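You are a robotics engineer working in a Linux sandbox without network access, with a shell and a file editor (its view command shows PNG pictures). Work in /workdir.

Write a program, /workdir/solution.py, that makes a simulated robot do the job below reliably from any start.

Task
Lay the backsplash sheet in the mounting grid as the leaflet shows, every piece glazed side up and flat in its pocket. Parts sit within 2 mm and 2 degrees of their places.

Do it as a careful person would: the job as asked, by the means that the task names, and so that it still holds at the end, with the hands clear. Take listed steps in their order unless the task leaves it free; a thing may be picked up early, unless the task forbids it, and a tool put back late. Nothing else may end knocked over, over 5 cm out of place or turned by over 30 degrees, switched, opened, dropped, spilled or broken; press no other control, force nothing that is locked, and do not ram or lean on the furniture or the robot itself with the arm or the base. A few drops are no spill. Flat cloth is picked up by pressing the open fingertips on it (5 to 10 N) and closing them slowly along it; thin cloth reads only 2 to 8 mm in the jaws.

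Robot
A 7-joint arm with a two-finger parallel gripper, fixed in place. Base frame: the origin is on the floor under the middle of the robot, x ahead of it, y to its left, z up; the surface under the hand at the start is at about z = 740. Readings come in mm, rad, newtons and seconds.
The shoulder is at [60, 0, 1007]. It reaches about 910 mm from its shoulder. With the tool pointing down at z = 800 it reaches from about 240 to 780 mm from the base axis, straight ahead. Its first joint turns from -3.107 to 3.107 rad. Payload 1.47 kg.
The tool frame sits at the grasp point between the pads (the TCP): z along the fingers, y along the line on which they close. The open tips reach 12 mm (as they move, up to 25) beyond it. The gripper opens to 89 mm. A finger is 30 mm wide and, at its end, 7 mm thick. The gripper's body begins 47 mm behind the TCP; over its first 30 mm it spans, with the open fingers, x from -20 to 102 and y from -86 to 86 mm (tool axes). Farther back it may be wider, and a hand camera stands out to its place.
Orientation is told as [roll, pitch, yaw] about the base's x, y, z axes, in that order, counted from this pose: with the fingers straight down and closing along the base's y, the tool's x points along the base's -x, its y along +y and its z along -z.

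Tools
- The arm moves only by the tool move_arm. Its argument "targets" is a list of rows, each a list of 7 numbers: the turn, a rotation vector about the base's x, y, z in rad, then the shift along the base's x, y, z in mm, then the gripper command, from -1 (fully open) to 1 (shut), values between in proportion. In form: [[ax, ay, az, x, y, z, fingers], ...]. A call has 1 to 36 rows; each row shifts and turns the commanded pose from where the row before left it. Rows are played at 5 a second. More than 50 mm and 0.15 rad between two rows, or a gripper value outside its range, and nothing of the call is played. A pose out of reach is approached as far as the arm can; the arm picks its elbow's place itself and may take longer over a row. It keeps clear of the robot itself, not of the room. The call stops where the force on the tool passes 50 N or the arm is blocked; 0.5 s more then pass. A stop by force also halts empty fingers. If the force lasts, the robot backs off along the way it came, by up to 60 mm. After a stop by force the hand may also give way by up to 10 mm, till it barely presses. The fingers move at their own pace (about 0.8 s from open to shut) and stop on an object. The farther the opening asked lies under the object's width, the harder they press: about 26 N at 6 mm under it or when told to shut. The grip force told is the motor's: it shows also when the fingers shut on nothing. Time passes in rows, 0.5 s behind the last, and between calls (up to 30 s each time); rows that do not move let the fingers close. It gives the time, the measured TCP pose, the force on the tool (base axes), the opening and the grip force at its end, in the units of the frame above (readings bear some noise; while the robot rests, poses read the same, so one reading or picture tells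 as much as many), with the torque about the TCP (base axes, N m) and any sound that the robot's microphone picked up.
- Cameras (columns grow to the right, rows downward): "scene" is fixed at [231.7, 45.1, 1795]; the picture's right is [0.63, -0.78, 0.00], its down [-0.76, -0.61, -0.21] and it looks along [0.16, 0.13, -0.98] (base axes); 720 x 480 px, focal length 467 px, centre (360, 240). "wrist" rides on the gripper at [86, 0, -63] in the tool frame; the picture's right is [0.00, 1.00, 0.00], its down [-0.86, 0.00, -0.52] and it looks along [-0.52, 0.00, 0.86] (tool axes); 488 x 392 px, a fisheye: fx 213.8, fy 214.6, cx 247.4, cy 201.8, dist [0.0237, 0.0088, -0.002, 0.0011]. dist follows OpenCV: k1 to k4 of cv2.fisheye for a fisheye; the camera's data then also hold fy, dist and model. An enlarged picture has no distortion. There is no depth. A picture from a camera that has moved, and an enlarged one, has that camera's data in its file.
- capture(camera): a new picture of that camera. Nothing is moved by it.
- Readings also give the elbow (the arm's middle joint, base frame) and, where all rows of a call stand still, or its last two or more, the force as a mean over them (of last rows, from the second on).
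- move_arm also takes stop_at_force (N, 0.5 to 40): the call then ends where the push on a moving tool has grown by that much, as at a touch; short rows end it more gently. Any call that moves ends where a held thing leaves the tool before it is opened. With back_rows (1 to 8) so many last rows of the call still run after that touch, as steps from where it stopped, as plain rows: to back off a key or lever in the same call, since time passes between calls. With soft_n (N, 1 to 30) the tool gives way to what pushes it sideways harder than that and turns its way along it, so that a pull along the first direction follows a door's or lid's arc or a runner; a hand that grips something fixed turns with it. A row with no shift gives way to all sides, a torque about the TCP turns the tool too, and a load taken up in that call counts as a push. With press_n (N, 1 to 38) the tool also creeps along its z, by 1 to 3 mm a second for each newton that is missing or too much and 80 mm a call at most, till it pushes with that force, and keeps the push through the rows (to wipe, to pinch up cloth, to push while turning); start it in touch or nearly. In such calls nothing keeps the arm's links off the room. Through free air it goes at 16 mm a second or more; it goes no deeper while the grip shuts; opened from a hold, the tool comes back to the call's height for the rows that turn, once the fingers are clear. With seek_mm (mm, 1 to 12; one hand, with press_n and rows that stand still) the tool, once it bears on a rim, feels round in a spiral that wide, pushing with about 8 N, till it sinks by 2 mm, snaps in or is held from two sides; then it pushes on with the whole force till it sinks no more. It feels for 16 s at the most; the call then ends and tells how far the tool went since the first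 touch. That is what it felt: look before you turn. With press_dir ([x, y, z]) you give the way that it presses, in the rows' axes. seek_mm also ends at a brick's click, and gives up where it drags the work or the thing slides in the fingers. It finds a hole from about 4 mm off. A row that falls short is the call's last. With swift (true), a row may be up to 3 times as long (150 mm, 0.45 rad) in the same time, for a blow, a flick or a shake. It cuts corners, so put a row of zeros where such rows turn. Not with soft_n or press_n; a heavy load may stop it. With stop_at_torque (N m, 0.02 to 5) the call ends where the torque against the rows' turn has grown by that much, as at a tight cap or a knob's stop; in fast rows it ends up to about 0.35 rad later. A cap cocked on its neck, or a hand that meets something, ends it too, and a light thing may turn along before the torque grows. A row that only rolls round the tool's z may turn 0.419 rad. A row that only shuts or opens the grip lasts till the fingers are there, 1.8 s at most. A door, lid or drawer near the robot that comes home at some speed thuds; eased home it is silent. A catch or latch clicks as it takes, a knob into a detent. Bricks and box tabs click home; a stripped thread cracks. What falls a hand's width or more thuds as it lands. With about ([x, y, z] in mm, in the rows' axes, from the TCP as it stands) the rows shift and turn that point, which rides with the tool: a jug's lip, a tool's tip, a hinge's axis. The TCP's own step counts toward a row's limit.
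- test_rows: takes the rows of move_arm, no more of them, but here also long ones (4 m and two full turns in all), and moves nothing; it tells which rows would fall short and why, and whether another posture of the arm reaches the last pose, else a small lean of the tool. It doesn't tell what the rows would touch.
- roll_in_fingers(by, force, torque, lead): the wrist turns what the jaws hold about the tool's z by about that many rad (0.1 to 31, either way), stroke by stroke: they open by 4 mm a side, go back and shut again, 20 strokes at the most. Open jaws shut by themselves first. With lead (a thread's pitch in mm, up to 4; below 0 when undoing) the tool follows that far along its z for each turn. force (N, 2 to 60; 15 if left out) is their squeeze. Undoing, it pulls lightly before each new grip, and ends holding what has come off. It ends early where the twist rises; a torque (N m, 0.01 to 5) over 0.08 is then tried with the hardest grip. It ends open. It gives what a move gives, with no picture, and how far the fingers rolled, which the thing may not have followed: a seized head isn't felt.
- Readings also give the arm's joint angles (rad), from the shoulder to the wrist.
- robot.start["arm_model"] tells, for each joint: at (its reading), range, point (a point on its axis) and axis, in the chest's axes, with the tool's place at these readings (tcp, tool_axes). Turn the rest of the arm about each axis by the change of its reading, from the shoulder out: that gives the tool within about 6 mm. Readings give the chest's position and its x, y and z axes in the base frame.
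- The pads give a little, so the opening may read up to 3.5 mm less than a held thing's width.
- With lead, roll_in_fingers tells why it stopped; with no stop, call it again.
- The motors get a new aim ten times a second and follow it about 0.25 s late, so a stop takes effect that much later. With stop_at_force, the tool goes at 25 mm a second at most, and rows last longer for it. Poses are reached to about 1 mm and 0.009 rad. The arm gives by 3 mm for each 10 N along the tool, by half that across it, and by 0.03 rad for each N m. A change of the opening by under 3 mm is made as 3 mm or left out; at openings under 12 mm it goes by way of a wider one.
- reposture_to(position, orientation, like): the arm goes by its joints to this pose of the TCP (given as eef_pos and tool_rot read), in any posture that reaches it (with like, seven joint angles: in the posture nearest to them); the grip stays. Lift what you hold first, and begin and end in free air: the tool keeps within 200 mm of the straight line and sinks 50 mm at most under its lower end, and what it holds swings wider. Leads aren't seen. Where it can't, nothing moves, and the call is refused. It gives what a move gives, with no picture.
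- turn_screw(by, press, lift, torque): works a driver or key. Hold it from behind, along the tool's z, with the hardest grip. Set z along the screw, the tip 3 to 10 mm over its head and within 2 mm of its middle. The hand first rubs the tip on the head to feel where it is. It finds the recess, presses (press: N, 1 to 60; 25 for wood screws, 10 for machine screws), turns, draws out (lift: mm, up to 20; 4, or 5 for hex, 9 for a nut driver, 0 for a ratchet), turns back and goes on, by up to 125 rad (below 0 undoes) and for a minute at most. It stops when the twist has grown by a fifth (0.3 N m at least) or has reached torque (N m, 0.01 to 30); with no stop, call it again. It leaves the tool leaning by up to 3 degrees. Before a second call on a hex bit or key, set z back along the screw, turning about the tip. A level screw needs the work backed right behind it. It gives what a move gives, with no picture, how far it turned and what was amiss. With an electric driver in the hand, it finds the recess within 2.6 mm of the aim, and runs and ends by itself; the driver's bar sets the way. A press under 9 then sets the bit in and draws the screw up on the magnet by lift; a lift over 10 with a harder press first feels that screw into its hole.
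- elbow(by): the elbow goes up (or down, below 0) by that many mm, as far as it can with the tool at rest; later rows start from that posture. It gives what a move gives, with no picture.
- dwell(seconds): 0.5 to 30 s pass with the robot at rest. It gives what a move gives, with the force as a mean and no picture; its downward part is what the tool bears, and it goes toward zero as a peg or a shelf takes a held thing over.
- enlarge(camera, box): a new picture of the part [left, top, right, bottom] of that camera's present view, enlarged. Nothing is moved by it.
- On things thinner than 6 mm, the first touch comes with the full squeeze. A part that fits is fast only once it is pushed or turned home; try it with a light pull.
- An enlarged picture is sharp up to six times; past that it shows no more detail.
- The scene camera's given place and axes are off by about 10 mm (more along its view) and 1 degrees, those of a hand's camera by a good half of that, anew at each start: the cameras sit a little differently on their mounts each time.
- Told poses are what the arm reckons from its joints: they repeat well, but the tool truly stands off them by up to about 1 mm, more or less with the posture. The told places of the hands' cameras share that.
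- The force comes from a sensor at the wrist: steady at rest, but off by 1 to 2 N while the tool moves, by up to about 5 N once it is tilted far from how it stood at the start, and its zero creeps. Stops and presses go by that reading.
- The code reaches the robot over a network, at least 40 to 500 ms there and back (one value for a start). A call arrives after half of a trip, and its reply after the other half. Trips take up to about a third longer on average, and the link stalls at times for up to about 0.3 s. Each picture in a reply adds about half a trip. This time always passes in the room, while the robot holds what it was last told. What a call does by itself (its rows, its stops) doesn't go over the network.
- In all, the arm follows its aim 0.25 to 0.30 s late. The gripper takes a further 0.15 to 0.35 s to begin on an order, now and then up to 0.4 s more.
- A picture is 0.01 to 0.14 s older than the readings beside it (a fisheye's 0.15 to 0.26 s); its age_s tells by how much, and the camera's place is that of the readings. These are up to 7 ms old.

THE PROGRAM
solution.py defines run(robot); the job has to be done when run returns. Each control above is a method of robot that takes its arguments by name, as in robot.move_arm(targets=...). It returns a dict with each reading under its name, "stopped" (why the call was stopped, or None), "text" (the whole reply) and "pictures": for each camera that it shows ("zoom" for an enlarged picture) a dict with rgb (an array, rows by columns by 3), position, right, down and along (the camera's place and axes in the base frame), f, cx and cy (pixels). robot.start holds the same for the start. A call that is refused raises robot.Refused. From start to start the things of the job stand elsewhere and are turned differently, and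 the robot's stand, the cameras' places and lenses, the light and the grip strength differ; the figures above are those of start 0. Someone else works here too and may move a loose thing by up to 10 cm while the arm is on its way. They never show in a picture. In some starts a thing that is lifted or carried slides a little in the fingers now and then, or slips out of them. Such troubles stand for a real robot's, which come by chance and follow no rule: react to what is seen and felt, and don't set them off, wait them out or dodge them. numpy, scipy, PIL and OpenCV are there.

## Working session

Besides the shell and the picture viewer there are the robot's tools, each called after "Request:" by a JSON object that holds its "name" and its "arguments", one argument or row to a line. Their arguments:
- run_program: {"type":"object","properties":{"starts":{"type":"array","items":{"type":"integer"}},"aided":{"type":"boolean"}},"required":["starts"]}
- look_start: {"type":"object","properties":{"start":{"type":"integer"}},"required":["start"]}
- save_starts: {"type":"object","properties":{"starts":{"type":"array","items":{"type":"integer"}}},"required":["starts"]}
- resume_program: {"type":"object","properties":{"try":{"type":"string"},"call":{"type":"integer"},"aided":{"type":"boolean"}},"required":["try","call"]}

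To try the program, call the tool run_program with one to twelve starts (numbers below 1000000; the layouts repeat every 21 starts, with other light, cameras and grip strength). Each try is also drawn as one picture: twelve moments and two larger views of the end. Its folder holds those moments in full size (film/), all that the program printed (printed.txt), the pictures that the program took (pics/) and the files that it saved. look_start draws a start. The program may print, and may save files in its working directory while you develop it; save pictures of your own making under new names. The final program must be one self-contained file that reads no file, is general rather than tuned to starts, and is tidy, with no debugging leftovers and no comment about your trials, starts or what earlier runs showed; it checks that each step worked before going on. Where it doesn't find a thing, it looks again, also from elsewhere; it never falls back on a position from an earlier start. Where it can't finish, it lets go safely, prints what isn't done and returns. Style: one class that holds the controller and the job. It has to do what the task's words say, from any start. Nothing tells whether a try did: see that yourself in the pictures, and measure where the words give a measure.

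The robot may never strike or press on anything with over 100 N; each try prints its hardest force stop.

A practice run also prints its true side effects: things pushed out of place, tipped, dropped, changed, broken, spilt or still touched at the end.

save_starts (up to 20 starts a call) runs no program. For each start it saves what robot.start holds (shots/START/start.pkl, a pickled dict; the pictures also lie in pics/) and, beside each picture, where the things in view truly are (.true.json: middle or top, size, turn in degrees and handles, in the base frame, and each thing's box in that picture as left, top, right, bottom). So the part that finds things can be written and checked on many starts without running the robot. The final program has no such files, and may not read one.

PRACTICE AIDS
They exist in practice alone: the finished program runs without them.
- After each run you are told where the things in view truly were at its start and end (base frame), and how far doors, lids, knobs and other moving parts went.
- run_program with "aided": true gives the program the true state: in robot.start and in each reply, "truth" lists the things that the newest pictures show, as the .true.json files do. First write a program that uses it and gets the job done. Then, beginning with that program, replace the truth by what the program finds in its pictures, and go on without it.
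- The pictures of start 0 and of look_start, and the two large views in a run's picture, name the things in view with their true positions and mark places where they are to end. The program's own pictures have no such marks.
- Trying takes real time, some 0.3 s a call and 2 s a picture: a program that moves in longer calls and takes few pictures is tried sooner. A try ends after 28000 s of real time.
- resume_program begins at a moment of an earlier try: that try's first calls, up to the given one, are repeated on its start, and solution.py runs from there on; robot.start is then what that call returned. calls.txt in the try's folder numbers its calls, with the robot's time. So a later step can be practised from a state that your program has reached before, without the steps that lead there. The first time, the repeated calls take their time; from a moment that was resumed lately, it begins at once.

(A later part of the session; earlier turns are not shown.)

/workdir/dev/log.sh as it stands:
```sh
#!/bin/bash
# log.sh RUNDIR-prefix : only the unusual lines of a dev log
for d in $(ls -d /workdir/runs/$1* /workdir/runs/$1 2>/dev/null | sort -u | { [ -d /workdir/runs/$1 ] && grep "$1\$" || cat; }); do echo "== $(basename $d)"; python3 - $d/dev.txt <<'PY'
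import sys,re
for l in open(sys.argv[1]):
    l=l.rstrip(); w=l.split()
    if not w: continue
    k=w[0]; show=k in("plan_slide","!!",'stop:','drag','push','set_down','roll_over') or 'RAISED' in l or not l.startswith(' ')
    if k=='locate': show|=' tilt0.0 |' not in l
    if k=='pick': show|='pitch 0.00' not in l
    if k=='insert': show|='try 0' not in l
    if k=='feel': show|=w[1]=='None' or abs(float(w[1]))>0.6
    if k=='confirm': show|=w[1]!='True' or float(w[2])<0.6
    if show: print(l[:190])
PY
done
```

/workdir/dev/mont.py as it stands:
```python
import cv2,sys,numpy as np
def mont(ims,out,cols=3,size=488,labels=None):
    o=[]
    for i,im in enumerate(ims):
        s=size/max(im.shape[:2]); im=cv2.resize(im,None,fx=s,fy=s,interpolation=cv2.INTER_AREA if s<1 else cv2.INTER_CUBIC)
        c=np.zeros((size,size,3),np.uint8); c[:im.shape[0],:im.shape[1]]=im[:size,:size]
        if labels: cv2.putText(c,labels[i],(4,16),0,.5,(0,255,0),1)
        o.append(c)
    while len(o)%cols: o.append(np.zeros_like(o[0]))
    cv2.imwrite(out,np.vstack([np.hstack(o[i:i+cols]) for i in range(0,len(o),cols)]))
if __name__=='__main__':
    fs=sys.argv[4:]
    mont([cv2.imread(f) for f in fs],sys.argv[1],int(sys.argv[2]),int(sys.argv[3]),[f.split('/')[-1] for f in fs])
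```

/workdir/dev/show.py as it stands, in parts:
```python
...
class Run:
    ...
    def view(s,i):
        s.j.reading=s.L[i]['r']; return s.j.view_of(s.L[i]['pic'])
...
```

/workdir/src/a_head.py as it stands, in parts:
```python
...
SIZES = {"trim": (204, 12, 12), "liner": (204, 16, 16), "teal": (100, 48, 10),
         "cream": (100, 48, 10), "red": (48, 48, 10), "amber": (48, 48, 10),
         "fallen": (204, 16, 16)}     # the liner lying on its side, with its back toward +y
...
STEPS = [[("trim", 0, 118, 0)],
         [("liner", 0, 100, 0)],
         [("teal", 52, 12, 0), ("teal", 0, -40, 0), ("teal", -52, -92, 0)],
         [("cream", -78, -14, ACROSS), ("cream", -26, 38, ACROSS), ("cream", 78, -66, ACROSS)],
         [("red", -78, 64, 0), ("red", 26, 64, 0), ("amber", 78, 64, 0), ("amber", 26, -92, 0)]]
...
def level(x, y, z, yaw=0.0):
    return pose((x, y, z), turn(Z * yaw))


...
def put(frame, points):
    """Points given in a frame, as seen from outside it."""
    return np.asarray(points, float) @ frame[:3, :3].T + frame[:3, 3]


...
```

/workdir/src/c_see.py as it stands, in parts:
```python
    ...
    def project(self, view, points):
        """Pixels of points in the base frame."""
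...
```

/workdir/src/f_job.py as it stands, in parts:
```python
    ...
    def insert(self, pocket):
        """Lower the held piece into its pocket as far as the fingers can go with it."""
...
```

```bash
cd /workdir; dev/log.sh 033_start17 | sed 's/| free.*\(#[0-9]*\)/\1/' | cut -c1-150; dev/log.sh 033_start8 | sed 's/| free.*\(#[0-9]*\)/\1/' | cut -c1-150
```

```text
== 033_start17
   feel 4.30 #28
   drag [ 7.77  4.15 -0.  ] #29
   feel 4.40 #29
   drag [-9.41 -8.24 -0.  ] #30
   feel 3.00 #37
   push [3.81 3.79 0.  ] [-1.58 -0.93 20.7 ] #38
   feel 2.80 #38
   push [3.71 3.69 0.  ] [-1.68 -1.43 20.3 ] #39
   feel 2.70 #39
   push [3.64 3.62 0.  ] [-0.68 -1.53 20.4 ] #40
   feel 2.80 #40
   push [3.57 3.55 0.  ] [-1.58 -1.23 20.1 ] #41
   feel 2.70 #41
   confirm False None #42
!! Looking again: the teal piece didn't go into its pocket
   insert [-0.02  0.37 -9.95 -0.02  0.13  0.01] True 2.82 try 2 #57
   feel 9.70 #57
   drag [-5.23  6.44 -0.  ] #58
   feel 9.80 #58
   push [ 5.89 -5.93  0.  ] [-1.15  1.27 21.  ] #59
   feel 9.60 #59
   push [-4.31 -4.28 -0.  ] [ 1.19  1.37 20.  ] #60
   feel 9.70 #60
   push [-2.97  2.99 -0.  ] [ 1.22 -1.25 20.6 ] #61
   feel 9.90 #61
   confirm False None #62
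!! Looking again: the teal piece didn't go into its pocket
   locate teal [429.24 370.01 767.82] yaw135.0 tilt0.1 #66
   locate teal [429.16 370.05 768.07] yaw134.9 tilt0.2 #68
   locate teal [429.27 370.12 767.95] yaw134.9 tilt0.1 #69
   insert [  0.46  -0.09 -10.39  -0.    -0.12   0.07] True 0.88 try 2 #79
   feel 9.70 #79
   drag [-5.09 -6.94 -0.  ] #80
   feel 10.10 #80
   drag [-2.73  8.51 -0.  ] #81
   feel 9.90 #81
   push [ 5.59 -5.62  0.  ] [-1.8   1.74 20.7 ] #82
   feel 9.90 #82
   push [-5.57 -5.54 -0.  ] [ 1.53  0.43 18.3 ] #83
   feel 9.80 #83
   confirm False None #84
!! Looking again: the teal piece didn't go into its pocket
   locate teal [429.43 365.84 770.73] yaw134.8 tilt11.8 #88
   locate RAISED the teal piece isn't where it was seen [427.66 367.96 775.62] yaw134.3 tilt8.3 0.51 767.30 0.46 #90
!! Looking again: the teal piece isn't where it was seen
   insert [ -0.42   2.16 -19.72  -0.13  -0.11  18.19] True 2.40 try 2 #105
   feel 19.80 #105
   push [-5.51  5.52 -0.  ] [ 6.4  -6.82 30.4 ] #106
   feel 19.90 #106
   push [-7.13  7.14 -0.  ] [ 1.6  -1.42 20.  ] #107
   feel 19.90 #107
   push [ 4.96 -4.97  0.  ] [-6.87  6.09 37.8 ] #108
   feel 19.80 #108
   push [ 5.23 -5.24  0.  ] [-6.57  6.09 38.4 ] #109
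   feel 20.00 #109
   confirm False None #110
!! Looking again: the teal piece didn't go into its pocket
   locate teal [455.35 399.5  770.87] yaw128.3 tilt21.7 #114
   locate teal [455.41 399.35 771.09] yaw128.3 tilt22.0 #116
   locate teal [455.57 399.44 771.06] yaw128.2 tilt22.0 #117
   pick RAISED something is in the way of taking the teal piece [476.4 388.4 796.7] #117
!! Looking again: something is in the way of taking the teal piece
   locate teal [455.48 399.38 771.1 ] yaw128.2 tilt21.8 #121
   locate teal [455.82 399.09 770.96] yaw128.2 tilt21.6 #123
   locate teal [455.9  399.15 770.7 ] yaw128.2 tilt21.7 #124
   pick RAISED something is in the way of taking the teal piece [476.2 389.1 796.6] #124
!! Looking again: something is in the way of taking the teal piece
   locate teal [455.25 399.62 770.71] yaw128.3 tilt21.7 #128
   locate teal [455.44 399.46 771.12] yaw128.3 tilt21.9 #130
   locate teal [455.59 399.54 770.9 ] yaw128.3 tilt22.0 #131
   pick RAISED something is in the way of taking the teal piece [476.7 389.8 797. ] #131
!! Looking again: something is in the way of taking the teal piece
   locate teal [455.46 399.73 770.76] yaw128.2 tilt21.7 #135
   locate teal [455.52 399.39 770.83] yaw128.3 tilt21.6 #137
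   locate teal [455.69 399.46 770.66] yaw128.3 tilt21.9 #138
   pick RAISED something is in the way of taking the teal piece [476.9 389.4 796.7] #138
!! Looking again: something is in the way of taking the teal piece
   locate teal [455.3  399.76 770.77] yaw128.3 tilt21.6 #142
   locate teal [455.57 399.52 771.05] yaw128.3 tilt21.7 #144
   locate teal [455.76 399.61 770.79] yaw128.2 tilt21.9 #145
   pick RAISED something is in the way of taking the teal piece [476.5 389.6 796.7] #145
!! Looking again: something is in the way of taking the teal piece
   locate teal [455.47 399.72 770.99] yaw128.3 tilt21.6 #149
   locate teal [455.64 399.44 771.11] yaw128.3 tilt21.5 #151
   locate teal [455.76 399.5  770.86] yaw128.3 tilt21.8 #152
   pick RAISED something is in the way of taking the teal piece [471.  397.2 796.8] #152
!! Looking again: something is in the way of taking the teal piece
   locate teal [455.75 399.71 770.78] yaw128.3 tilt21.6 #156
   locate teal [455.6  399.42 770.56] yaw128.3 tilt21.5 #158
   locate teal [455.8  399.44 770.41] yaw128.3 tilt21.7 #159
   pick RAISED something is in the way of taking the teal piece [476.6 390.1 796.3] #159
!! Looking again: something is in the way of taking the teal piece
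   fill RAISED a teal piece couldn't be laid [476.2 390.5 843.1] #159
!! Stopped: a teal piece couldn't be laid
!! Not laid: teal, teal, teal, cream, cream, cream, red, red, amber, amber
== 033_start8
   locate liner [677.61  89.27 760.39] yaw44.8 tilt0.3 #23
   locate teal [271.59 690.74 754.41] yaw158.3 tilt22.8 #44
   locate teal [271.63 690.92 753.89] yaw158.4 tilt23.2 #46
   plan_slide [ 2.19 15.    5.  ] [252.87 675.94 757.34] yaw157.9 tilt0.0 #46
   feel -2.53 #46
   drag [-18.76 -14.97   0.  ] #46
   locate cream [208.06 465.11 762.45] yaw44.1 tilt7.8 #54
   locate cream [208.39 463.45 762.57] yaw45.4 tilt4.5 #56
   locate RAISED the cream piece isn't where it was seen [208.58 463.77 762.43] yaw45.7 tilt6.0 0.47 #57
!! Looking again: the cream piece isn't where it was seen
   locate cream [208.01 464.99 762.63] yaw44.3 tilt8.5 #68
   locate cream [208.36 464.13 762.54] yaw45.0 tilt7.0 #70
   locate RAISED the cream piece isn't where it was seen [208.6  463.9  762.45] yaw45.6 tilt7.0 0.42 #71
!! Looking again: the cream piece isn't where it was seen
   locate RAISED the cream piece isn't where it was seen [389.18 373.45 757.52] yaw44.6 tilt0.6 1.00 752.34 1.00 757.30 0.53 #75
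!! Looking again: the cream piece isn't where it was seen
   locate cream [208.32 464.78 762.65] yaw44.5 tilt8.1 #79
   locate cream [208.4  463.58 762.65] yaw45.2 tilt5.1 #81
   locate RAISED the cream piece isn't where it was seen [208.12 463.2  762.67] yaw45.4 tilt4.1 0.48 #82
!! Looking again: the cream piece isn't where it was seen
   locate RAISED the cream piece isn't where it was seen [389.25 373.78 757.71] yaw44.6 tilt0.5 1.00 752.34 1.00 757.30 0.50 #86
!! Looking again: the cream piece isn't where it was seen
   locate RAISED the cream piece isn't where it was seen [389.45 340.1  767.95] yaw134.6 tilt1.2 0.60 762.30 0.62 #90
!! Looking again: the cream piece isn't where it was seen
   locate RAISED the cream piece isn't where it was seen [425.57 374.26 759.43] yaw134.8 tilt4.0 0.62 752.34 0.62 757.30 0.37 #94
!! Looking again: the cream piece isn't where it was seen
   locate cream [395.39 557.65 756.14] yaw178.8 tilt11.5 #98
   locate cream [395.29 557.55 755.69] yaw178.9 tilt11.2 #100
   locate cream [395.38 557.66 755.6 ] yaw178.8 tilt11.8 #101
   locate RAISED the cream piece isn't where it was seen [198.48 479.06 757.34] yaw15.0 tilt0.0 0.00 752.30 0.00 #107
!! Looking again: the cream piece isn't where it was seen
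   locate RAISED the cream piece isn't where it was seen [462.46 373.89 756.86] yaw44.5 tilt0.8 1.00 752.34 1.00 #111
!! Looking again: the cream piece isn't where it was seen
   locate cream [498.96 372.67 760.16] yaw134.6 tilt0.3 #115
   locate RAISED the cream piece isn't where it was seen [498.99 372.64 759.87] yaw134.9 tilt0.8 0.72 752.34 0.25 757.30 0.59 #117
!! Looking again: the cream piece isn't where it was seen
   locate RAISED the cream piece isn't where it was seen [462.48 374.01 757.21] yaw44.6 tilt1.0 1.00 752.34 1.00 #121
!! Looking again: the cream piece isn't where it was seen
   locate RAISED the cream piece isn't where it was seen [460.76 412.65 760.9 ] yaw134.5 tilt1.7 0.62 752.30 0.38 752.34 0.38 757.30 0.62 #127
!! Looking again: the cream piece isn't where it was seen
   locate RAISED the cream piece isn't where it was seen [226.83 483.51 757.31] yaw44.8 tilt0.8 0.38 752.30 0.38 #131
!! Looking again: the cream piece isn't where it was seen
   locate RAISED the cream piece isn't where it was seen [181.87 438.18 757.43] yaw44.6 tilt0.2 0.33 752.30 0.33 #135
!! Looking again: the cream piece isn't where it was seen
   plan_slide [-16.4    0.03   5.  ] [436.33 362.16 767.34] yaw134.8 tilt0.0 #141
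   drag [ 11.26 -11.37   0.  ] #141
   plan_slide [-5.44 -6.    5.  ] [440.92 374.49 767.34] yaw134.9 tilt0.0 #144
   drag [15.98  0.76  0.  ] #144
   plan_slide [ 0.58 -6.    5.  ] [435.03 386.2  767.34] yaw135.1 tilt0.0 #147
   drag [10.13 12.38  0.  ] #147
   locate cream [425.37 375.04 755.2 ] yaw134.5 tilt0.1 #148
   plan_slide [ 8.13 -6.    5.  ] [423.3  390.83 767.34] yaw135.1 tilt0.0 #150
   drag [-2.42 15.82  0.  ] #150
   plan_slide [16.4   3.35  5.  ] [412.42 383.8  767.34] yaw135.2 tilt0.0 #153
   drag [-13.37   8.78   0.  ] #153
   fill RAISED a cream piece couldn't be laid [399.6 392.6 803.8] #153
!! Stopped: a cream piece couldn't be laid
!! Not laid: cream, red, red, amber, amber
```

View /workdir/runs/033_start17/film.png

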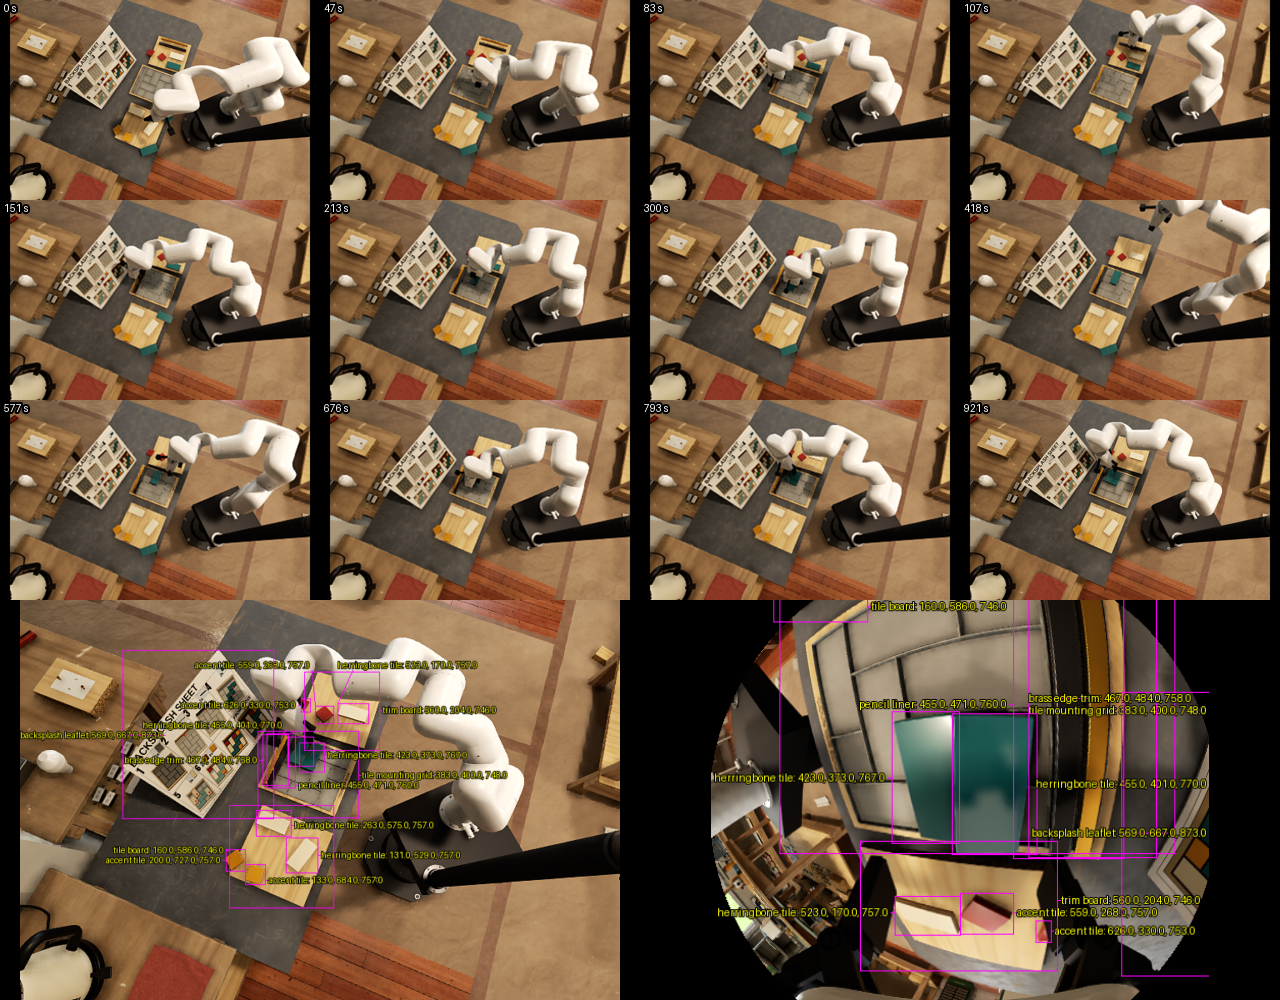

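```bash
cd /workdir; sed -n '1,125p' runs/033_start17/dev.txt | cut -c1-210
```

```text
   spot_grid [391. 401. 752.] yaw-45.0 tilt0.0 0.81 #1
   spot_grid [386.5 400.9 752. ] yaw-45.0 tilt0.0 0.96 #2
   cal [383.65 396.23 752.  ] yaw-45.0 tilt0.0 1.00 [-0.08 -1.21  5.9  -0.33 -0.05 -0.02]
   cal [383.48 398.49 752.  ] yaw-44.9 tilt0.0 1.00 [-2.04 -3.17  5.22 -0.41  0.01 -0.06]
   cal [383.74 398.64 752.  ] yaw-45.2 tilt0.0 1.00 [-1.76 -3.39  5.19 -0.43 -0.13  0.21]
   track_grid [-0.1  -0.17  0.   -0.   -0.    0.01] 1.00 #8
   find_pieces trim* trim 0.88 liner 0.85 0.20 0.15 0.15 teal 0.91 0.91 0.89 cream 0.95 0.86 0.86 0.13 red 0.94 0.74 amber 0.94 0.75 #8
   track_grid [ 0.03  0.    0.    0.   -0.    0.15] 0.92 #9
   track_grid [-0.16  0.39  0.    0.    0.    0.01] 1.00 #10
   track_grid [ 0.12  0.14 -0.   -0.   -0.   -0.16] 1.00 #11
   cal [383.77 398.69 752.34] yaw-45.2 tilt0.0 0.99 [-1.28 -3.38  5.04 -0.42 -0.17  0.16]
   learn_bench 740.34 #11
   locate trim [637.7  134.25 758.42] yaw48.4 tilt0.0 | free [639.01 135.74 755.27] yaw48.5 tilt3.3 1.00 752.30 1.00 #12
   locate trim [637.9  134.09 758.4 ] yaw48.5 tilt0.0 | free [638.2 134.3 758. ] yaw48.5 tilt1.5 1.00 752.30 1.00 #14
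   locate trim [637.94 134.15 758.47] yaw48.4 tilt0.0 | free [638.26 134.33 757.93] yaw48.4 tilt1.6 0.99 752.30 0.99 #15
   settle True [-0.84 -0.27  0.71] [-0.12 -0.22 -0.31  0.    0.   -0.1 ]
   check_hold [0.38 0.13 0.17] 0.97 in hand [ 0.44  0.6  21.3 ] #16
   pick [ 0.    0.   20.92] pitch 0.00 open 12.20 20.10 [ 0.44  0.6  21.3 ] #16
   track_grid [-0.34  0.32  0.   -0.   -0.    0.09] 1.00 #17
   check_hold [0.1  0.14 0.19] 0.94 [-0.    0.43  0.05] 0.91 [ 0.49 -0.64  0.78] 0.73 in hand [ 0.53  0.16 21.16] #18
   track_grid [-0.01 -0.01  0.   -0.   -0.   -0.02] 1.00 #19
   settle True [0.39 0.24 0.8 ] [-0.12  0.19  0.3   0.   -0.07  0.03]
   insert [ 0.12  0.12 -4.1   0.   -0.19  0.03] False 3.40 try 0 #19
   feel -0.10 #19
   confirm True 1.00 #20
   fill ===== trim t 94.90 [ 0.59  0.34 -0.24 -1.38] #20
   locate liner [604.01 165.23 760.38] yaw48.5 tilt0.0 | free [605.17 166.66 757.99] yaw48.6 tilt3.3 1.00 752.30 1.00 #21
   shows_back False 0.27 -0.28 -0.18 #23
   shows_back False 0.23 -0.14 -0.06 #23
   locate liner [603.9  165.18 760.44] yaw48.5 tilt0.0 | free [603.7  165.29 761.27] yaw48.5 tilt1.8 0.99 752.30 0.97 #23
   locate liner [603.87 165.2  760.53] yaw48.4 tilt0.0 | free [603.72 165.27 761.24] yaw48.5 tilt1.5 0.97 752.30 0.98 #24
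   settle True  [-0.62  0.2   0.42 -0.   -0.23 -0.17]
   check_hold [-0.01  0.23  0.22] 0.94 in hand [ 0.63  0.87 21.53] #25
   pick [ 0.    0.   21.99] pitch 0.00 open 16.00 21.40 [ 0.63  0.87 21.53] #25
   track_grid [-0.19 -0.68  0.   -0.   -0.   -0.24] 0.88 #26
   check_hold [-0.18  0.12  0.08] 0.82 [-0.21  0.54 -0.03] 0.85 [-0.51  1.14 -0.47] 0.74 in hand [ 0.41  1.   21.  ] #27
   track_grid [-0.05 -0.01  0.   -0.   -0.   -0.05] 0.89 #28
   settle True [ 1.21  0.15 -0.65] [ 0.2  -0.15  0.04 -0.11 -0.08 -0.09]
   insert [ 0.2  -0.15 -8.66 -0.11 -0.08 -0.09] False 8.50 try 0 #28
   feel 4.30 #28
   feel -0.23 #29
   drag [ 7.77  4.15 -0.  ] #29
   feel 4.40 #29
   feel -0.33 #30
   drag [-9.41 -8.24 -0.  ] #30
   feel 0.20 #30
   confirm True 0.87 #31
   fill ===== liner t 164.00 [ 0.76  0.14 -0.06  0.21] #31
   locate teal [158.48 423.37 757.38] yaw41.4 tilt0.0 | free [158.54 423.41 757.59] yaw41.4 tilt0.9 1.00 752.30 1.00 #32
   locate teal [158.37 423.42 757.46] yaw41.3 tilt0.0 | free [158.43 423.47 757.59] yaw41.4 tilt0.2 0.97 752.30 0.97 #33
   settle True  [-0.76  0.16  0.18 -0.12  0.23  0.35]
   check_hold [-0.19  0.08  0.04] 0.84 in hand [ 0.43  0.87 19.96] #34
   pick [ 0.    0.   19.92] pitch 0.00 open 47.90 27.50 [ 0.43  0.87 19.96] #34
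   track_grid [ 0.39 -0.08  0.    0.   -0.    0.24] 0.92 #35
   check_hold [-0.33  0.11  0.02] 0.83 [-0.11  0.29  0.04] 0.80 [-0.16  0.23  0.03] 0.69 in hand [ 0.1  -0.31 19.85] #36
   track_grid [ 0.    0.    0.    0.   -0.   -0.01] 0.92 #37
   settle True [-1.28 -0.58  1.11] [-0.35  0.36 -0.11 -0.1  -0.06 -0.08]
   insert [-0.32  0.08 -5.11 -0.22 -0.17 -0.08] False 3.65 try 0 #37
   feel 3.00 #37
   settle True [-0.12 -0.22 -0.6 ] [ 0.12 -0.21 -0.3  -0.11 -0.11  0.07]
   push [3.81 3.79 0.  ] [-1.58 -0.93 20.7 ] #38
   feel 2.80 #38
   settle True  [0.26 0.22 0.1  0.   0.   0.13]
   push [3.71 3.69 0.  ] [-1.68 -1.43 20.3 ] #39
   feel 2.70 #39
   settle True  [ 0.12  0.18  0.3   0.    0.   -0.04]
   push [3.64 3.62 0.  ] [-0.68 -1.53 20.4 ] #40
   feel 2.80 #40
   settle True  [ 0.33  0.35 -0.1   0.    0.   -0.04]
   push [3.57 3.55 0.  ] [-1.58 -1.23 20.1 ] #41
   feel 2.70 #41
   confirm False None #42
!! Looking again: the teal piece didn't go into its pocket
   track_grid [ 0.04  0.3  -0.    0.    0.    0.01] 1.00 #45
   find_pieces trim* teal 0.90 0.56 0.27 0.26 cream 0.93 0.86 0.65 0.21 red 0.97 0.79 amber 0.96 0.82 #45
   locate teal [463.82 222.21 757.32] yaw48.3 tilt0.0 | free [463.85 222.24 757.36] yaw48.3 tilt0.7 1.00 752.30 1.00 #46
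   locate teal [463.83 222.13 757.46] yaw48.3 tilt0.0 | free [463.91 222.2  757.5 ] yaw48.3 tilt0.4 0.75 752.30 1.00 #47
   settle True  [-1.37 -0.3   0.17  0.23  0.    0.07]
   check_hold [-0.93 -0.1  -0.1 ] 0.68 in hand [ 0.38  0.7  20.04] #48
   pick [ 0.    0.   19.92] pitch 0.00 open 47.90 26.90 [ 0.38  0.7  20.04] #48
   track_grid [ 0.05  0.29 -0.    0.   -0.    0.01] 1.00 #49
   check_hold [ 0.48 -0.06  0.06] 0.82 [ 0.16 -0.22  0.06] 0.80 [ 0.51 -0.23  0.34] 0.65 in hand [ 0.86 -0.21 20.1 ] #50
   track_grid [-0.02 -0.12 -0.    0.   -0.   -0.05] 1.00 #51
   settle False  [-0.24  0.65 -8.65  0.16  0.04 -0.08]
   settle False  [-0.23  0.65 -4.65  0.16  0.04 -0.08]
   track_grid [ 0.22 -0.17 -0.    0.   -0.    0.06] 1.00 #52
   check_hold [-0.13 -0.02  0.06] 0.84 [-0.08 -0.02  0.08] 0.79 [-0.06 -0.13  0.29] 0.68 in hand [ 0.72 -0.21 20.13] #53
   track_grid [-0.01  0.04 -0.    0.   -0.   -0.02] 1.00 #54
   settle False  [ 0.61  1.35 -8.13 -0.14 -0.19 -2.42]
   settle True [ 0.17 -0.57  0.53] [-0.02  0.29 -0.23 -0.02 -0.02  0.33]
   track_grid [ 0.05 -0.39 -0.    0.   -0.   -0.  ] 0.78 #55
   check_hold [ 1.28 -0.02  0.01] 0.69 [ 0.38 -0.48 -0.04] 0.76 [ 1.29 -0.02  0.14] 0.52 in hand [ 1.1   0.38 20.61] #56
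   track_grid [ 0.06  0.19 -0.   -0.   -0.   -0.03] 0.80 #57
   settle False  [ 0.34 -1.68 -3.35 -0.02  0.13  0.01]
   settle True  [-0.16 -0.2   0.05 -0.02  0.19  0.01]
   insert [-0.02  0.37 -9.95 -0.02  0.13  0.01] True 2.82 try 2 #57
   feel 9.70 #57
   feel -0.09 #58
   drag [-5.23  6.44 -0.  ] #58
   feel 9.80 #58
   settle True [-0.9   0.42  0.7 ] [ 0.86 -0.22  0.6 ] [ 0.05 -0.14 -0.5  -0.29  0.11  0.14]
   push [ 5.89 -5.93  0.  ] [-1.15  1.27 21.  ] #59
   feel 9.60 #59
   settle True [-0.08  0.24  0.8 ] [-0.22 -0.18  0.7 ] [0.14 0.31 0.7 ] [-0.08 -1.03  0.6 ] [ 0.15 -0.17 -0.9   0.    0.11 -0.05]
   push [-4.31 -4.28 -0.  ] [ 1.19  1.37 20.  ] #60
   feel 9.70 #60
   settle True [-0.41  0.5   0.7 ] [0.22 0.57 0.7 ] [ 0.14 -0.78  0.7 ] [ 0.   -0.78  0.7 ] [-0.22  0.14 -0.7   0.23 -0.   -0.26]
   push [-2.97  2.99 -0.  ] [ 1.22 -1.25 20.6 ] #61
   feel 9.90 #61
   confirm False None #62
!! Looking again: the teal piece didn't go into its pocket
   track_grid [ 0.15  0.19  0.    0.    0.   -0.01] 1.00 #65
   find_pieces trim* teal 0.93 0.66 0.33 0.12 cream 0.96 0.93 0.91 0.23 red 0.93 0.63 amber 0.94 0.70 #65
   locate teal [429.24 370.01 767.82] yaw135.0 tilt0.1 | free [429.24 370.01 767.82] yaw135.0 tilt0.1 1.00 767.30 0.49 #66
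   locate teal [429.16 370.05 768.07] yaw134.9 tilt0.2 | free [429.16 370.05 768.07] yaw134.9 tilt0.2 1.00 767.30 0.50 #68
   locate teal [429.27 370.12 767.95] yaw134.9 tilt0.1 | free [429.27 370.12 767.95] yaw134.9 tilt0.1 1.00 767.30 0.38 #69
   settle True [-2.05 -0.72 -0.25] [ 0.21  0.45 -0.44 -0.12  0.32  0.14]
   check_hold [ 0.37 -0.13  0.06] 0.82 in hand [-0.18 -0.29 22.58] #70
   pick [ 0.    0.   21.92] pitch 0.00 open 47.90 22.10 [-0.18 -0.29 22.58] #70
   track_grid [-0.54  0.6   0.   -0.   -0.    0.06] 0.91 #71
   check_hold [ 0.08 -0.09  0.04] 0.90 [-0.04 -0.2   0.06] 0.85 [-0.03 -0.35  0.3 ] 0.73 in hand [-0.1  -0.35 22.67] #72
   track_grid [-0.02 -0.29  0.    0.   -0.   -0.05] 0.92 #73
   settle False  [ 1.54  0.97 -3.78  0.   -0.01  0.01]
   settle True  [ 0.17 -0.09  0.11  0.   -0.01  0.01]
   track_grid [-0.14 -0.37  0.    0.   -0.    0.06] 0.91 #74
```

```bash
cd /workdir; cat dev/show.py; python3 dev/show.py runs/033_start17 3 500 36 37 38 39 41 44
```

```text
import sys,pickle,glob,numpy as np,cv2
sys.path.insert(0,'/workdir/dev')
from mont import mont
def load():
    src=''.join(open(f'/workdir/src/{p}.py').read() for p in 'a_head b_arm c_see d_find e_plan f_job'.split())
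    g={}; exec(compile(src,'sol','exec'),g); return g
g=load(); globals().update({k:v for k,v in g.items() if not k.startswith('__')})
np.set_printoptions(precision=2,suppress=True,linewidth=200)
def D(v): return v*[1,1,1,57.3,57.3,57.3]
class Run:
    def __init__(s,n):
        s.dir=sorted(glob.glob(f'/workdir/runs/{int(n):03d}_*' if str(n).isdigit() else f'/workdir/runs/{n}'))[0]
        d=pickle.load(open(s.dir+'/log.pkl','rb')); s.d=d; s.L=d['log']
        j=s.j=SheetLayer.__new__(SheetLayer); j.table=d['table']; j.grid=d['grid']; j.leaflet=d['leaflet']; j.boards=d['boards']; j.loose=[]; j.false_leads=[]; j.held=None; j.pockets=[]
        f=[f for e in s.L for f in e['fits']][-1]; j.mount=f['mount']; j.cast=f['cast']
    def view(s,i):
        s.j.reading=s.L[i]['r']; return s.j.view_of(s.L[i]['pic'])
    def redo(s,f,**over):
        f=dict(f,**over); j=s.j; j.mount=f.get('mount0',f['mount']); j.cast=f['cast']; V=[s.view(i) for i in f['views']]
        if f['kind']=='grid': r=j.fit_grid(V,f['frame'],f['reaches'],*f['a'],**f['k'])
        else: r=j.fit_piece(V,f['kind'],f['frame'],f['reaches'],f['leeway'],f['blockers'])
        return V,r
    def draw(s,i,k=-1,size=640):
        e=s.L[i]; im=e['pic']['rgb'][...,::-1]; sc=size/im.shape[1]; im=cv2.resize(im,None,fx=sc,fy=sc,interpolation=cv2.INTER_CUBIC)
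        if not e['fits']: return im
        f=e['fits'][k]; V,(T,q)=s.redo(f); j=s.j; v=V[-1]
        for vv,rows in j.marks:
            if vv is not v or not len(rows): continue
            C=v.told@j.mount; P=put(T,rows[:,:3]); n=rows[:,3:6]@C[:3,:3].T
            miss=np.sum(n*(P-C[:3,3]),1)+rows[:,6]
            for p,m,er in zip(j.project(v,P+n*(rows[:,6]-miss)[:,None]),miss,rows[:,7]):
                cv2.circle(im,tuple(np.int32(((p+.5)*sc-.5)*16)),20,(0,255,0) if abs(m)<3.5*er else (0,0,255),-1,cv2.LINE_AA,4)
        sz=SIZES.get(f['kind'],(232,276,0)); c=np.array([[-1,-1,1],[1,-1,1],[1,1,1],[-1,1,1],[-1,-1,1]])*np.array(sz)/2
        P=np.concatenate([np.linspace(c[a],c[a+1],12) for a in range(4)])
        cv2.polylines(im,[np.int32(np.clip((j.project(v,put(T,P))+.5)*sc-.5,-1e4,1e4)*16)],False,(255,0,255),1,cv2.LINE_AA,4)
        return im
if __name__=='__main__':
    R=Run(sys.argv[1]); ids=sys.argv[4:]; size=int(sys.argv[3])
    ims=[R.L[int(i[:-1])]['pic']['rgb'][...,::-1].copy() if i.endswith('r') else R.draw(int(i),size=size) for i in ids]
    mont(ims,'/workdir/tmp/m.png',int(sys.argv[2]),size,ids)Traceback (most recent call last):
  File "/workdir/dev/show.py", line 38, in <module>
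    R=Run(sys.argv[1]); ids=sys.argv[4:]; size=int(sys.argv[3])
  File "/workdir/dev/show.py", line 12, in __init__
    s.dir=sorted(glob.glob(f'/workdir/runs/{int(n):03d}_*' if str(n).isdigit() else f'/workdir/runs/{n}'))[0]
          ~~~~~~~~~~~~~~~~~~~~~~~~~~~~~~~~~~~~~~~~~~~~~~~~~~~~~~~~~~~~~~~~~~~~~~~~~~~~~~~~~~~~~~~~~~~~~~~~^^^
IndexError: list index out of range
```

```bash
cd /workdir; python3 dev/show.py 033_start17 3 520 36 37 38 39 41 42
```

```text
(no output)
```

View /workdir/tmp/m.png

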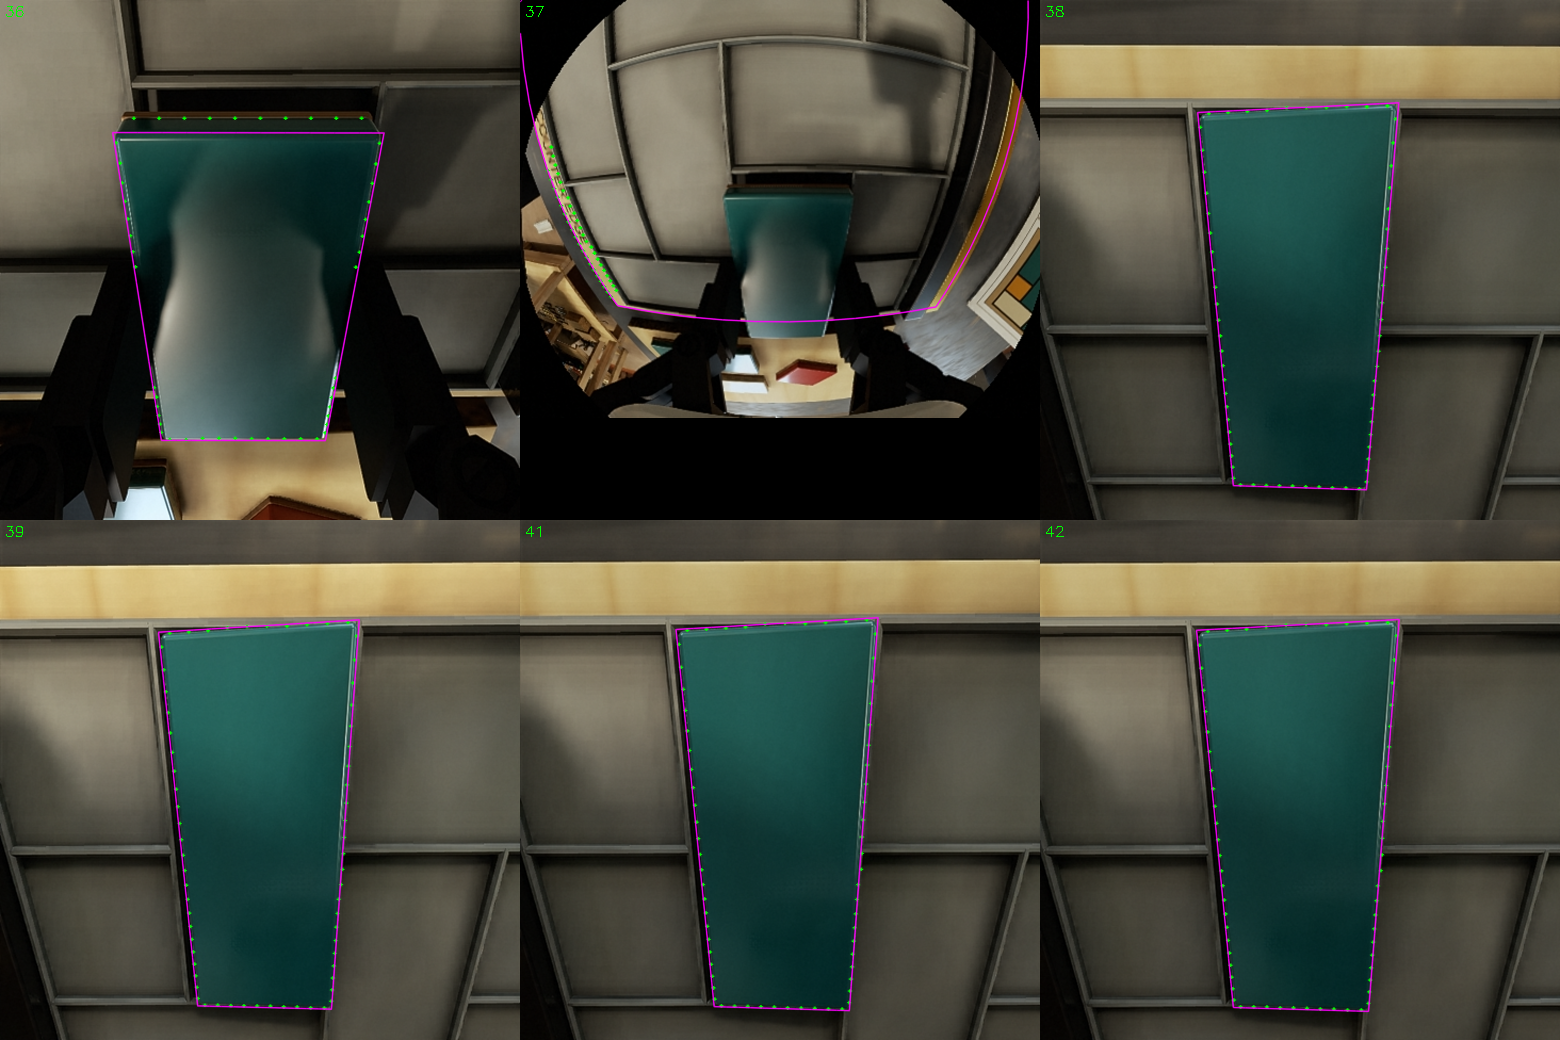

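```bash
cd /workdir; cat > dev/ribs.py <<'EOF'
import sys; sys.path.insert(0,'/workdir/dev')
from show import *
def grid_at(R,i):
    for k in range(i,-1,-1):
        for f in R.L[k]['fits'][::-1]:
            if f['kind']=='grid' and f['out'][1]>0.55: return f['out'][0]
def draw(R,i,size=900,G=None):
    j=R.j; v=R.view(i); G=grid_at(R,i+1 if 'dist' in R.L[i+1]['pic'] else i) if G is None else G
    im=R.L[i]['pic']['rgb'][...,::-1]; sc=size/im.shape[1]; im=cv2.resize(im,None,fx=sc,fy=sc,interpolation=cv2.INTER_CUBIC)
    im=np.uint8(255*(im/255.)**0.7)
    for st in STEPS:
        for kind,x,y,a in st:
            sz=np.array(SIZES[kind][:2])+4
            c=np.array([[-1,-1],[1,-1],[1,1],[-1,1],[-1,-1]])*sz/2
            P=np.concatenate([np.linspace(c[a_],c[a_+1],12) for a_ in range(4)])
            P=put(G@level(x,y,5,a),np.c_[P,np.zeros(len(P))])
            for p in j.project(v,P): 
                if np.all(np.abs(p)<3000): cv2.circle(im,tuple(np.int32(((p+.5)*sc-.5)*16)),20,(255,0,255),-1,cv2.LINE_AA,4)
    return im
if __name__=='__main__':
    R=Run(sys.argv[1]); ids=[int(a) for a in sys.argv[4:]]; size=int(sys.argv[3])
    mont([draw(R,i,size) for i in ids],'/workdir/tmp/m.png',int(sys.argv[2]),size,ids)
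EOF
python3 dev/ribs.py 033_start17 2 800 36 38
```

```text
  File "/workdir/dev/ribs.py", line 22, in <module>
    mont([draw(R,i,size) for i in ids],'/workdir/tmp/m.png',int(sys.argv[2]),size,ids)
    ~~~~^^^^^^^^^^^^^^^^^^^^^^^^^^^^^^^^^^^^^^^^^^^^^^^^^^^^^^^^^^^^^^^^^^^^^^^^^^^^^^
  File "/workdir/dev/mont.py", line 7, in mont
    if labels: cv2.putText(c,labels[i],(4,16),0,.5,(0,255,0),1)
               ~~~~~~~~~~~^^^^^^^^^^^^^^^^^^^^^^^^^^^^^^^^^^^^^
cv2.error: OpenCV(4.12.0) :-1: error: (-5:Bad argument) in function 'putText'
> Overload resolution failed:
>  - Can't convert object to 'str' for 'text'
>  - Can't convert object to 'str' for 'text'
```

View /workdir/tmp/m.png

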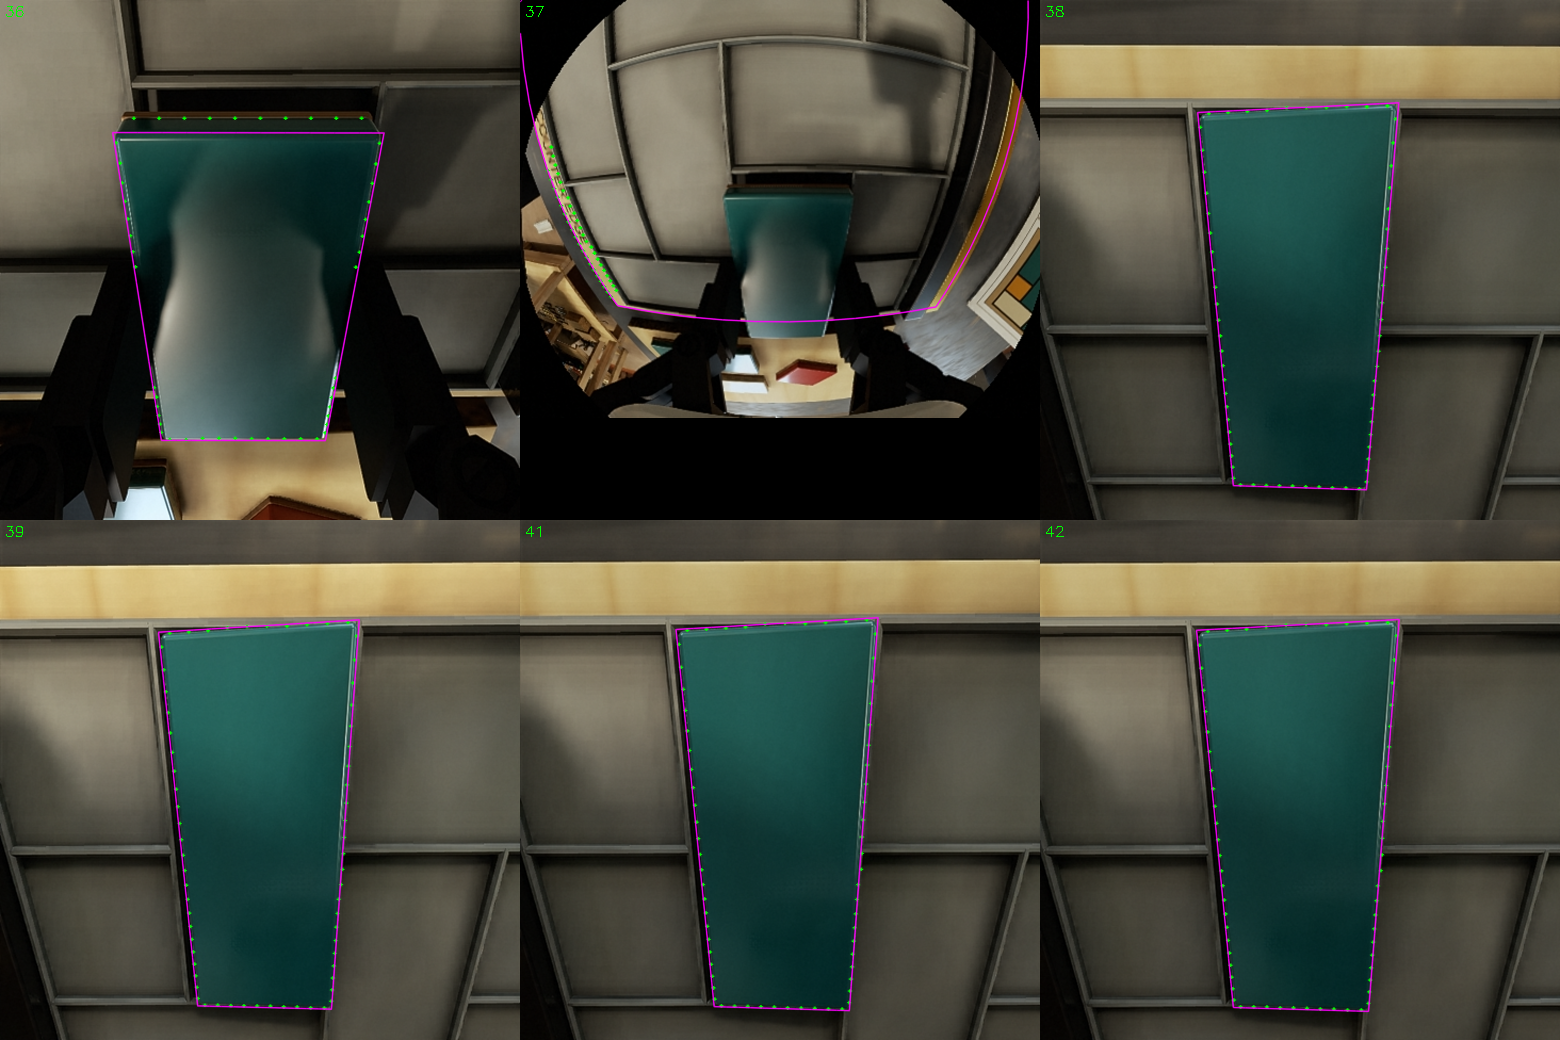

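```bash
cd /workdir; sed -i 's/size,ids)$/size,list(map(str,ids)))/' dev/ribs.py; python3 dev/ribs.py 033_start17 2 800 36 38 && echo ok
```

```text
ok
```

View /workdir/tmp/m.png

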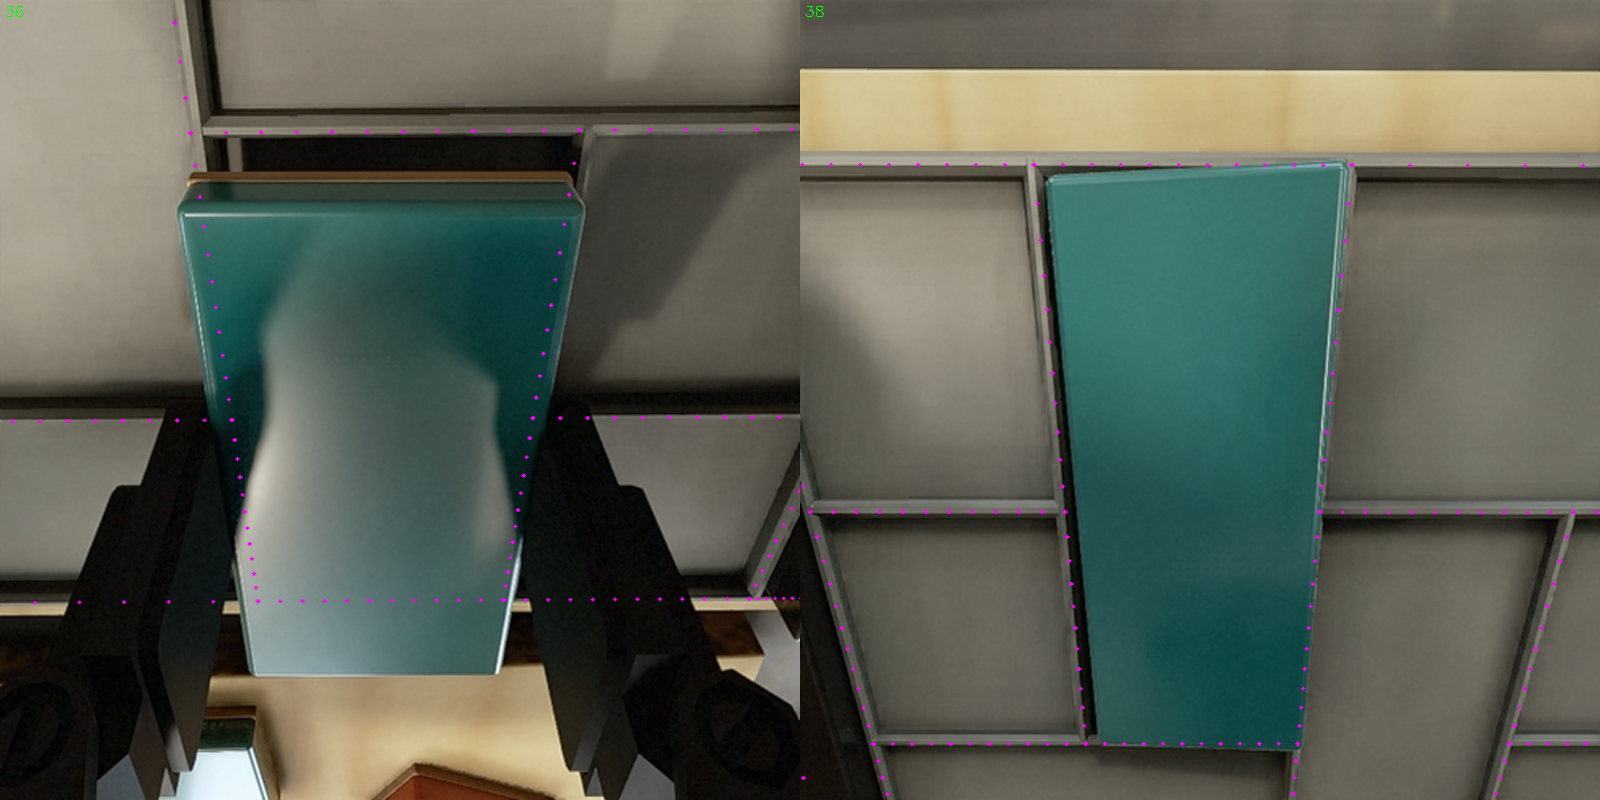

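```bash
cd /workdir; grep -n -E "#(5[3-9]|6[0-9]|7[0-5])$" runs/033_start8/dev.txt | cut -c1-230; python3 dev/show.py 033_start8 3 520 54 55r 56 57 68 71 && echo ok
```

```text
85:   confirm True 1.00 #53
86:   fill ===== teal t 283.20 [ 0.57  0.07 -0.   -1.72] #53
87:   locate cream [208.06 465.11 762.45] yaw44.1 tilt7.8 | free [208.06 465.11 762.45] yaw44.1 tilt7.8 0.83 #54
88:   locate cream [208.39 463.45 762.57] yaw45.4 tilt4.5 | free [208.39 463.45 762.57] yaw45.4 tilt4.5 0.73 #56
89:   locate RAISED the cream piece isn't where it was seen [208.58 463.77 762.43] yaw45.7 tilt6.0 0.47 #57
91:   track_grid [-0.1  -0.11  0.   -0.    0.   -0.11] 0.99 #60
92:   find_pieces trim* cream 0.93 0.89 0.46 0.11 red 0.97 0.74 amber 0.95 0.80 #60
93:   locate cream [598.08  97.58 757.41] yaw44.7 tilt0.0 | free [598.08  97.6  757.72] yaw44.7 tilt0.1 1.00 752.30 1.00 #61
94:   locate cream [597.9   97.7  757.52] yaw44.7 tilt0.0 | free [597.97  97.75 757.66] yaw44.7 tilt0.1 1.00 752.30 1.00 #62
96:   check_hold [-0.23  0.07  0.1 ] 0.86 in hand [-0.56  0.64 20.4 ] #63
97:   pick [ 0.    0.   19.92] pitch 0.00 open 47.90 27.80 [-0.56  0.64 20.4 ] #63
98:   track_grid [ 1.03 -0.39  0.   -0.   -0.    0.04] 1.00 #64
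99:   check_hold [0.62 0.03 0.1 ] 0.84 [ 0.21 -0.11  0.04] 0.82 [ 1.1  -0.02  0.56] 0.68 in hand [ 0.06  0.5  20.38] #65
100:   track_grid [ 0.04  0.01  0.   -0.   -0.    0.07] 0.99 #66
102:   insert [ 0.24 -0.08 -8.58 -0.   -0.19  0.34] False 8.12 try 0 #66
103:   feel 0.00 #66
104:   confirm True 1.00 #67
105:   fill ===== cream t 338.10 [ 0.92 -0.06  0.    0.07] #67
106:   locate cream [208.01 464.99 762.63] yaw44.3 tilt8.5 | free [208.01 464.99 762.63] yaw44.3 tilt8.5 0.78 #68
107:   locate cream [208.36 464.13 762.54] yaw45.0 tilt7.0 | free [208.36 464.13 762.54] yaw45.0 tilt7.0 0.82 #70
108:   locate RAISED the cream piece isn't where it was seen [208.6  463.9  762.45] yaw45.6 tilt7.0 0.42 #71
110:   track_grid [-0.6   0.16  0.    0.    0.   -0.12] 1.00 #74
111:   find_pieces trim* cream 0.89 0.37 0.22 0.22 red 0.96 0.75 amber 0.95 0.89 #74
112:   locate RAISED the cream piece isn't where it was seen [389.18 373.45 757.52] yaw44.6 tilt0.6 1.00 752.34 1.00 757.30 0.53 #75
ok
```

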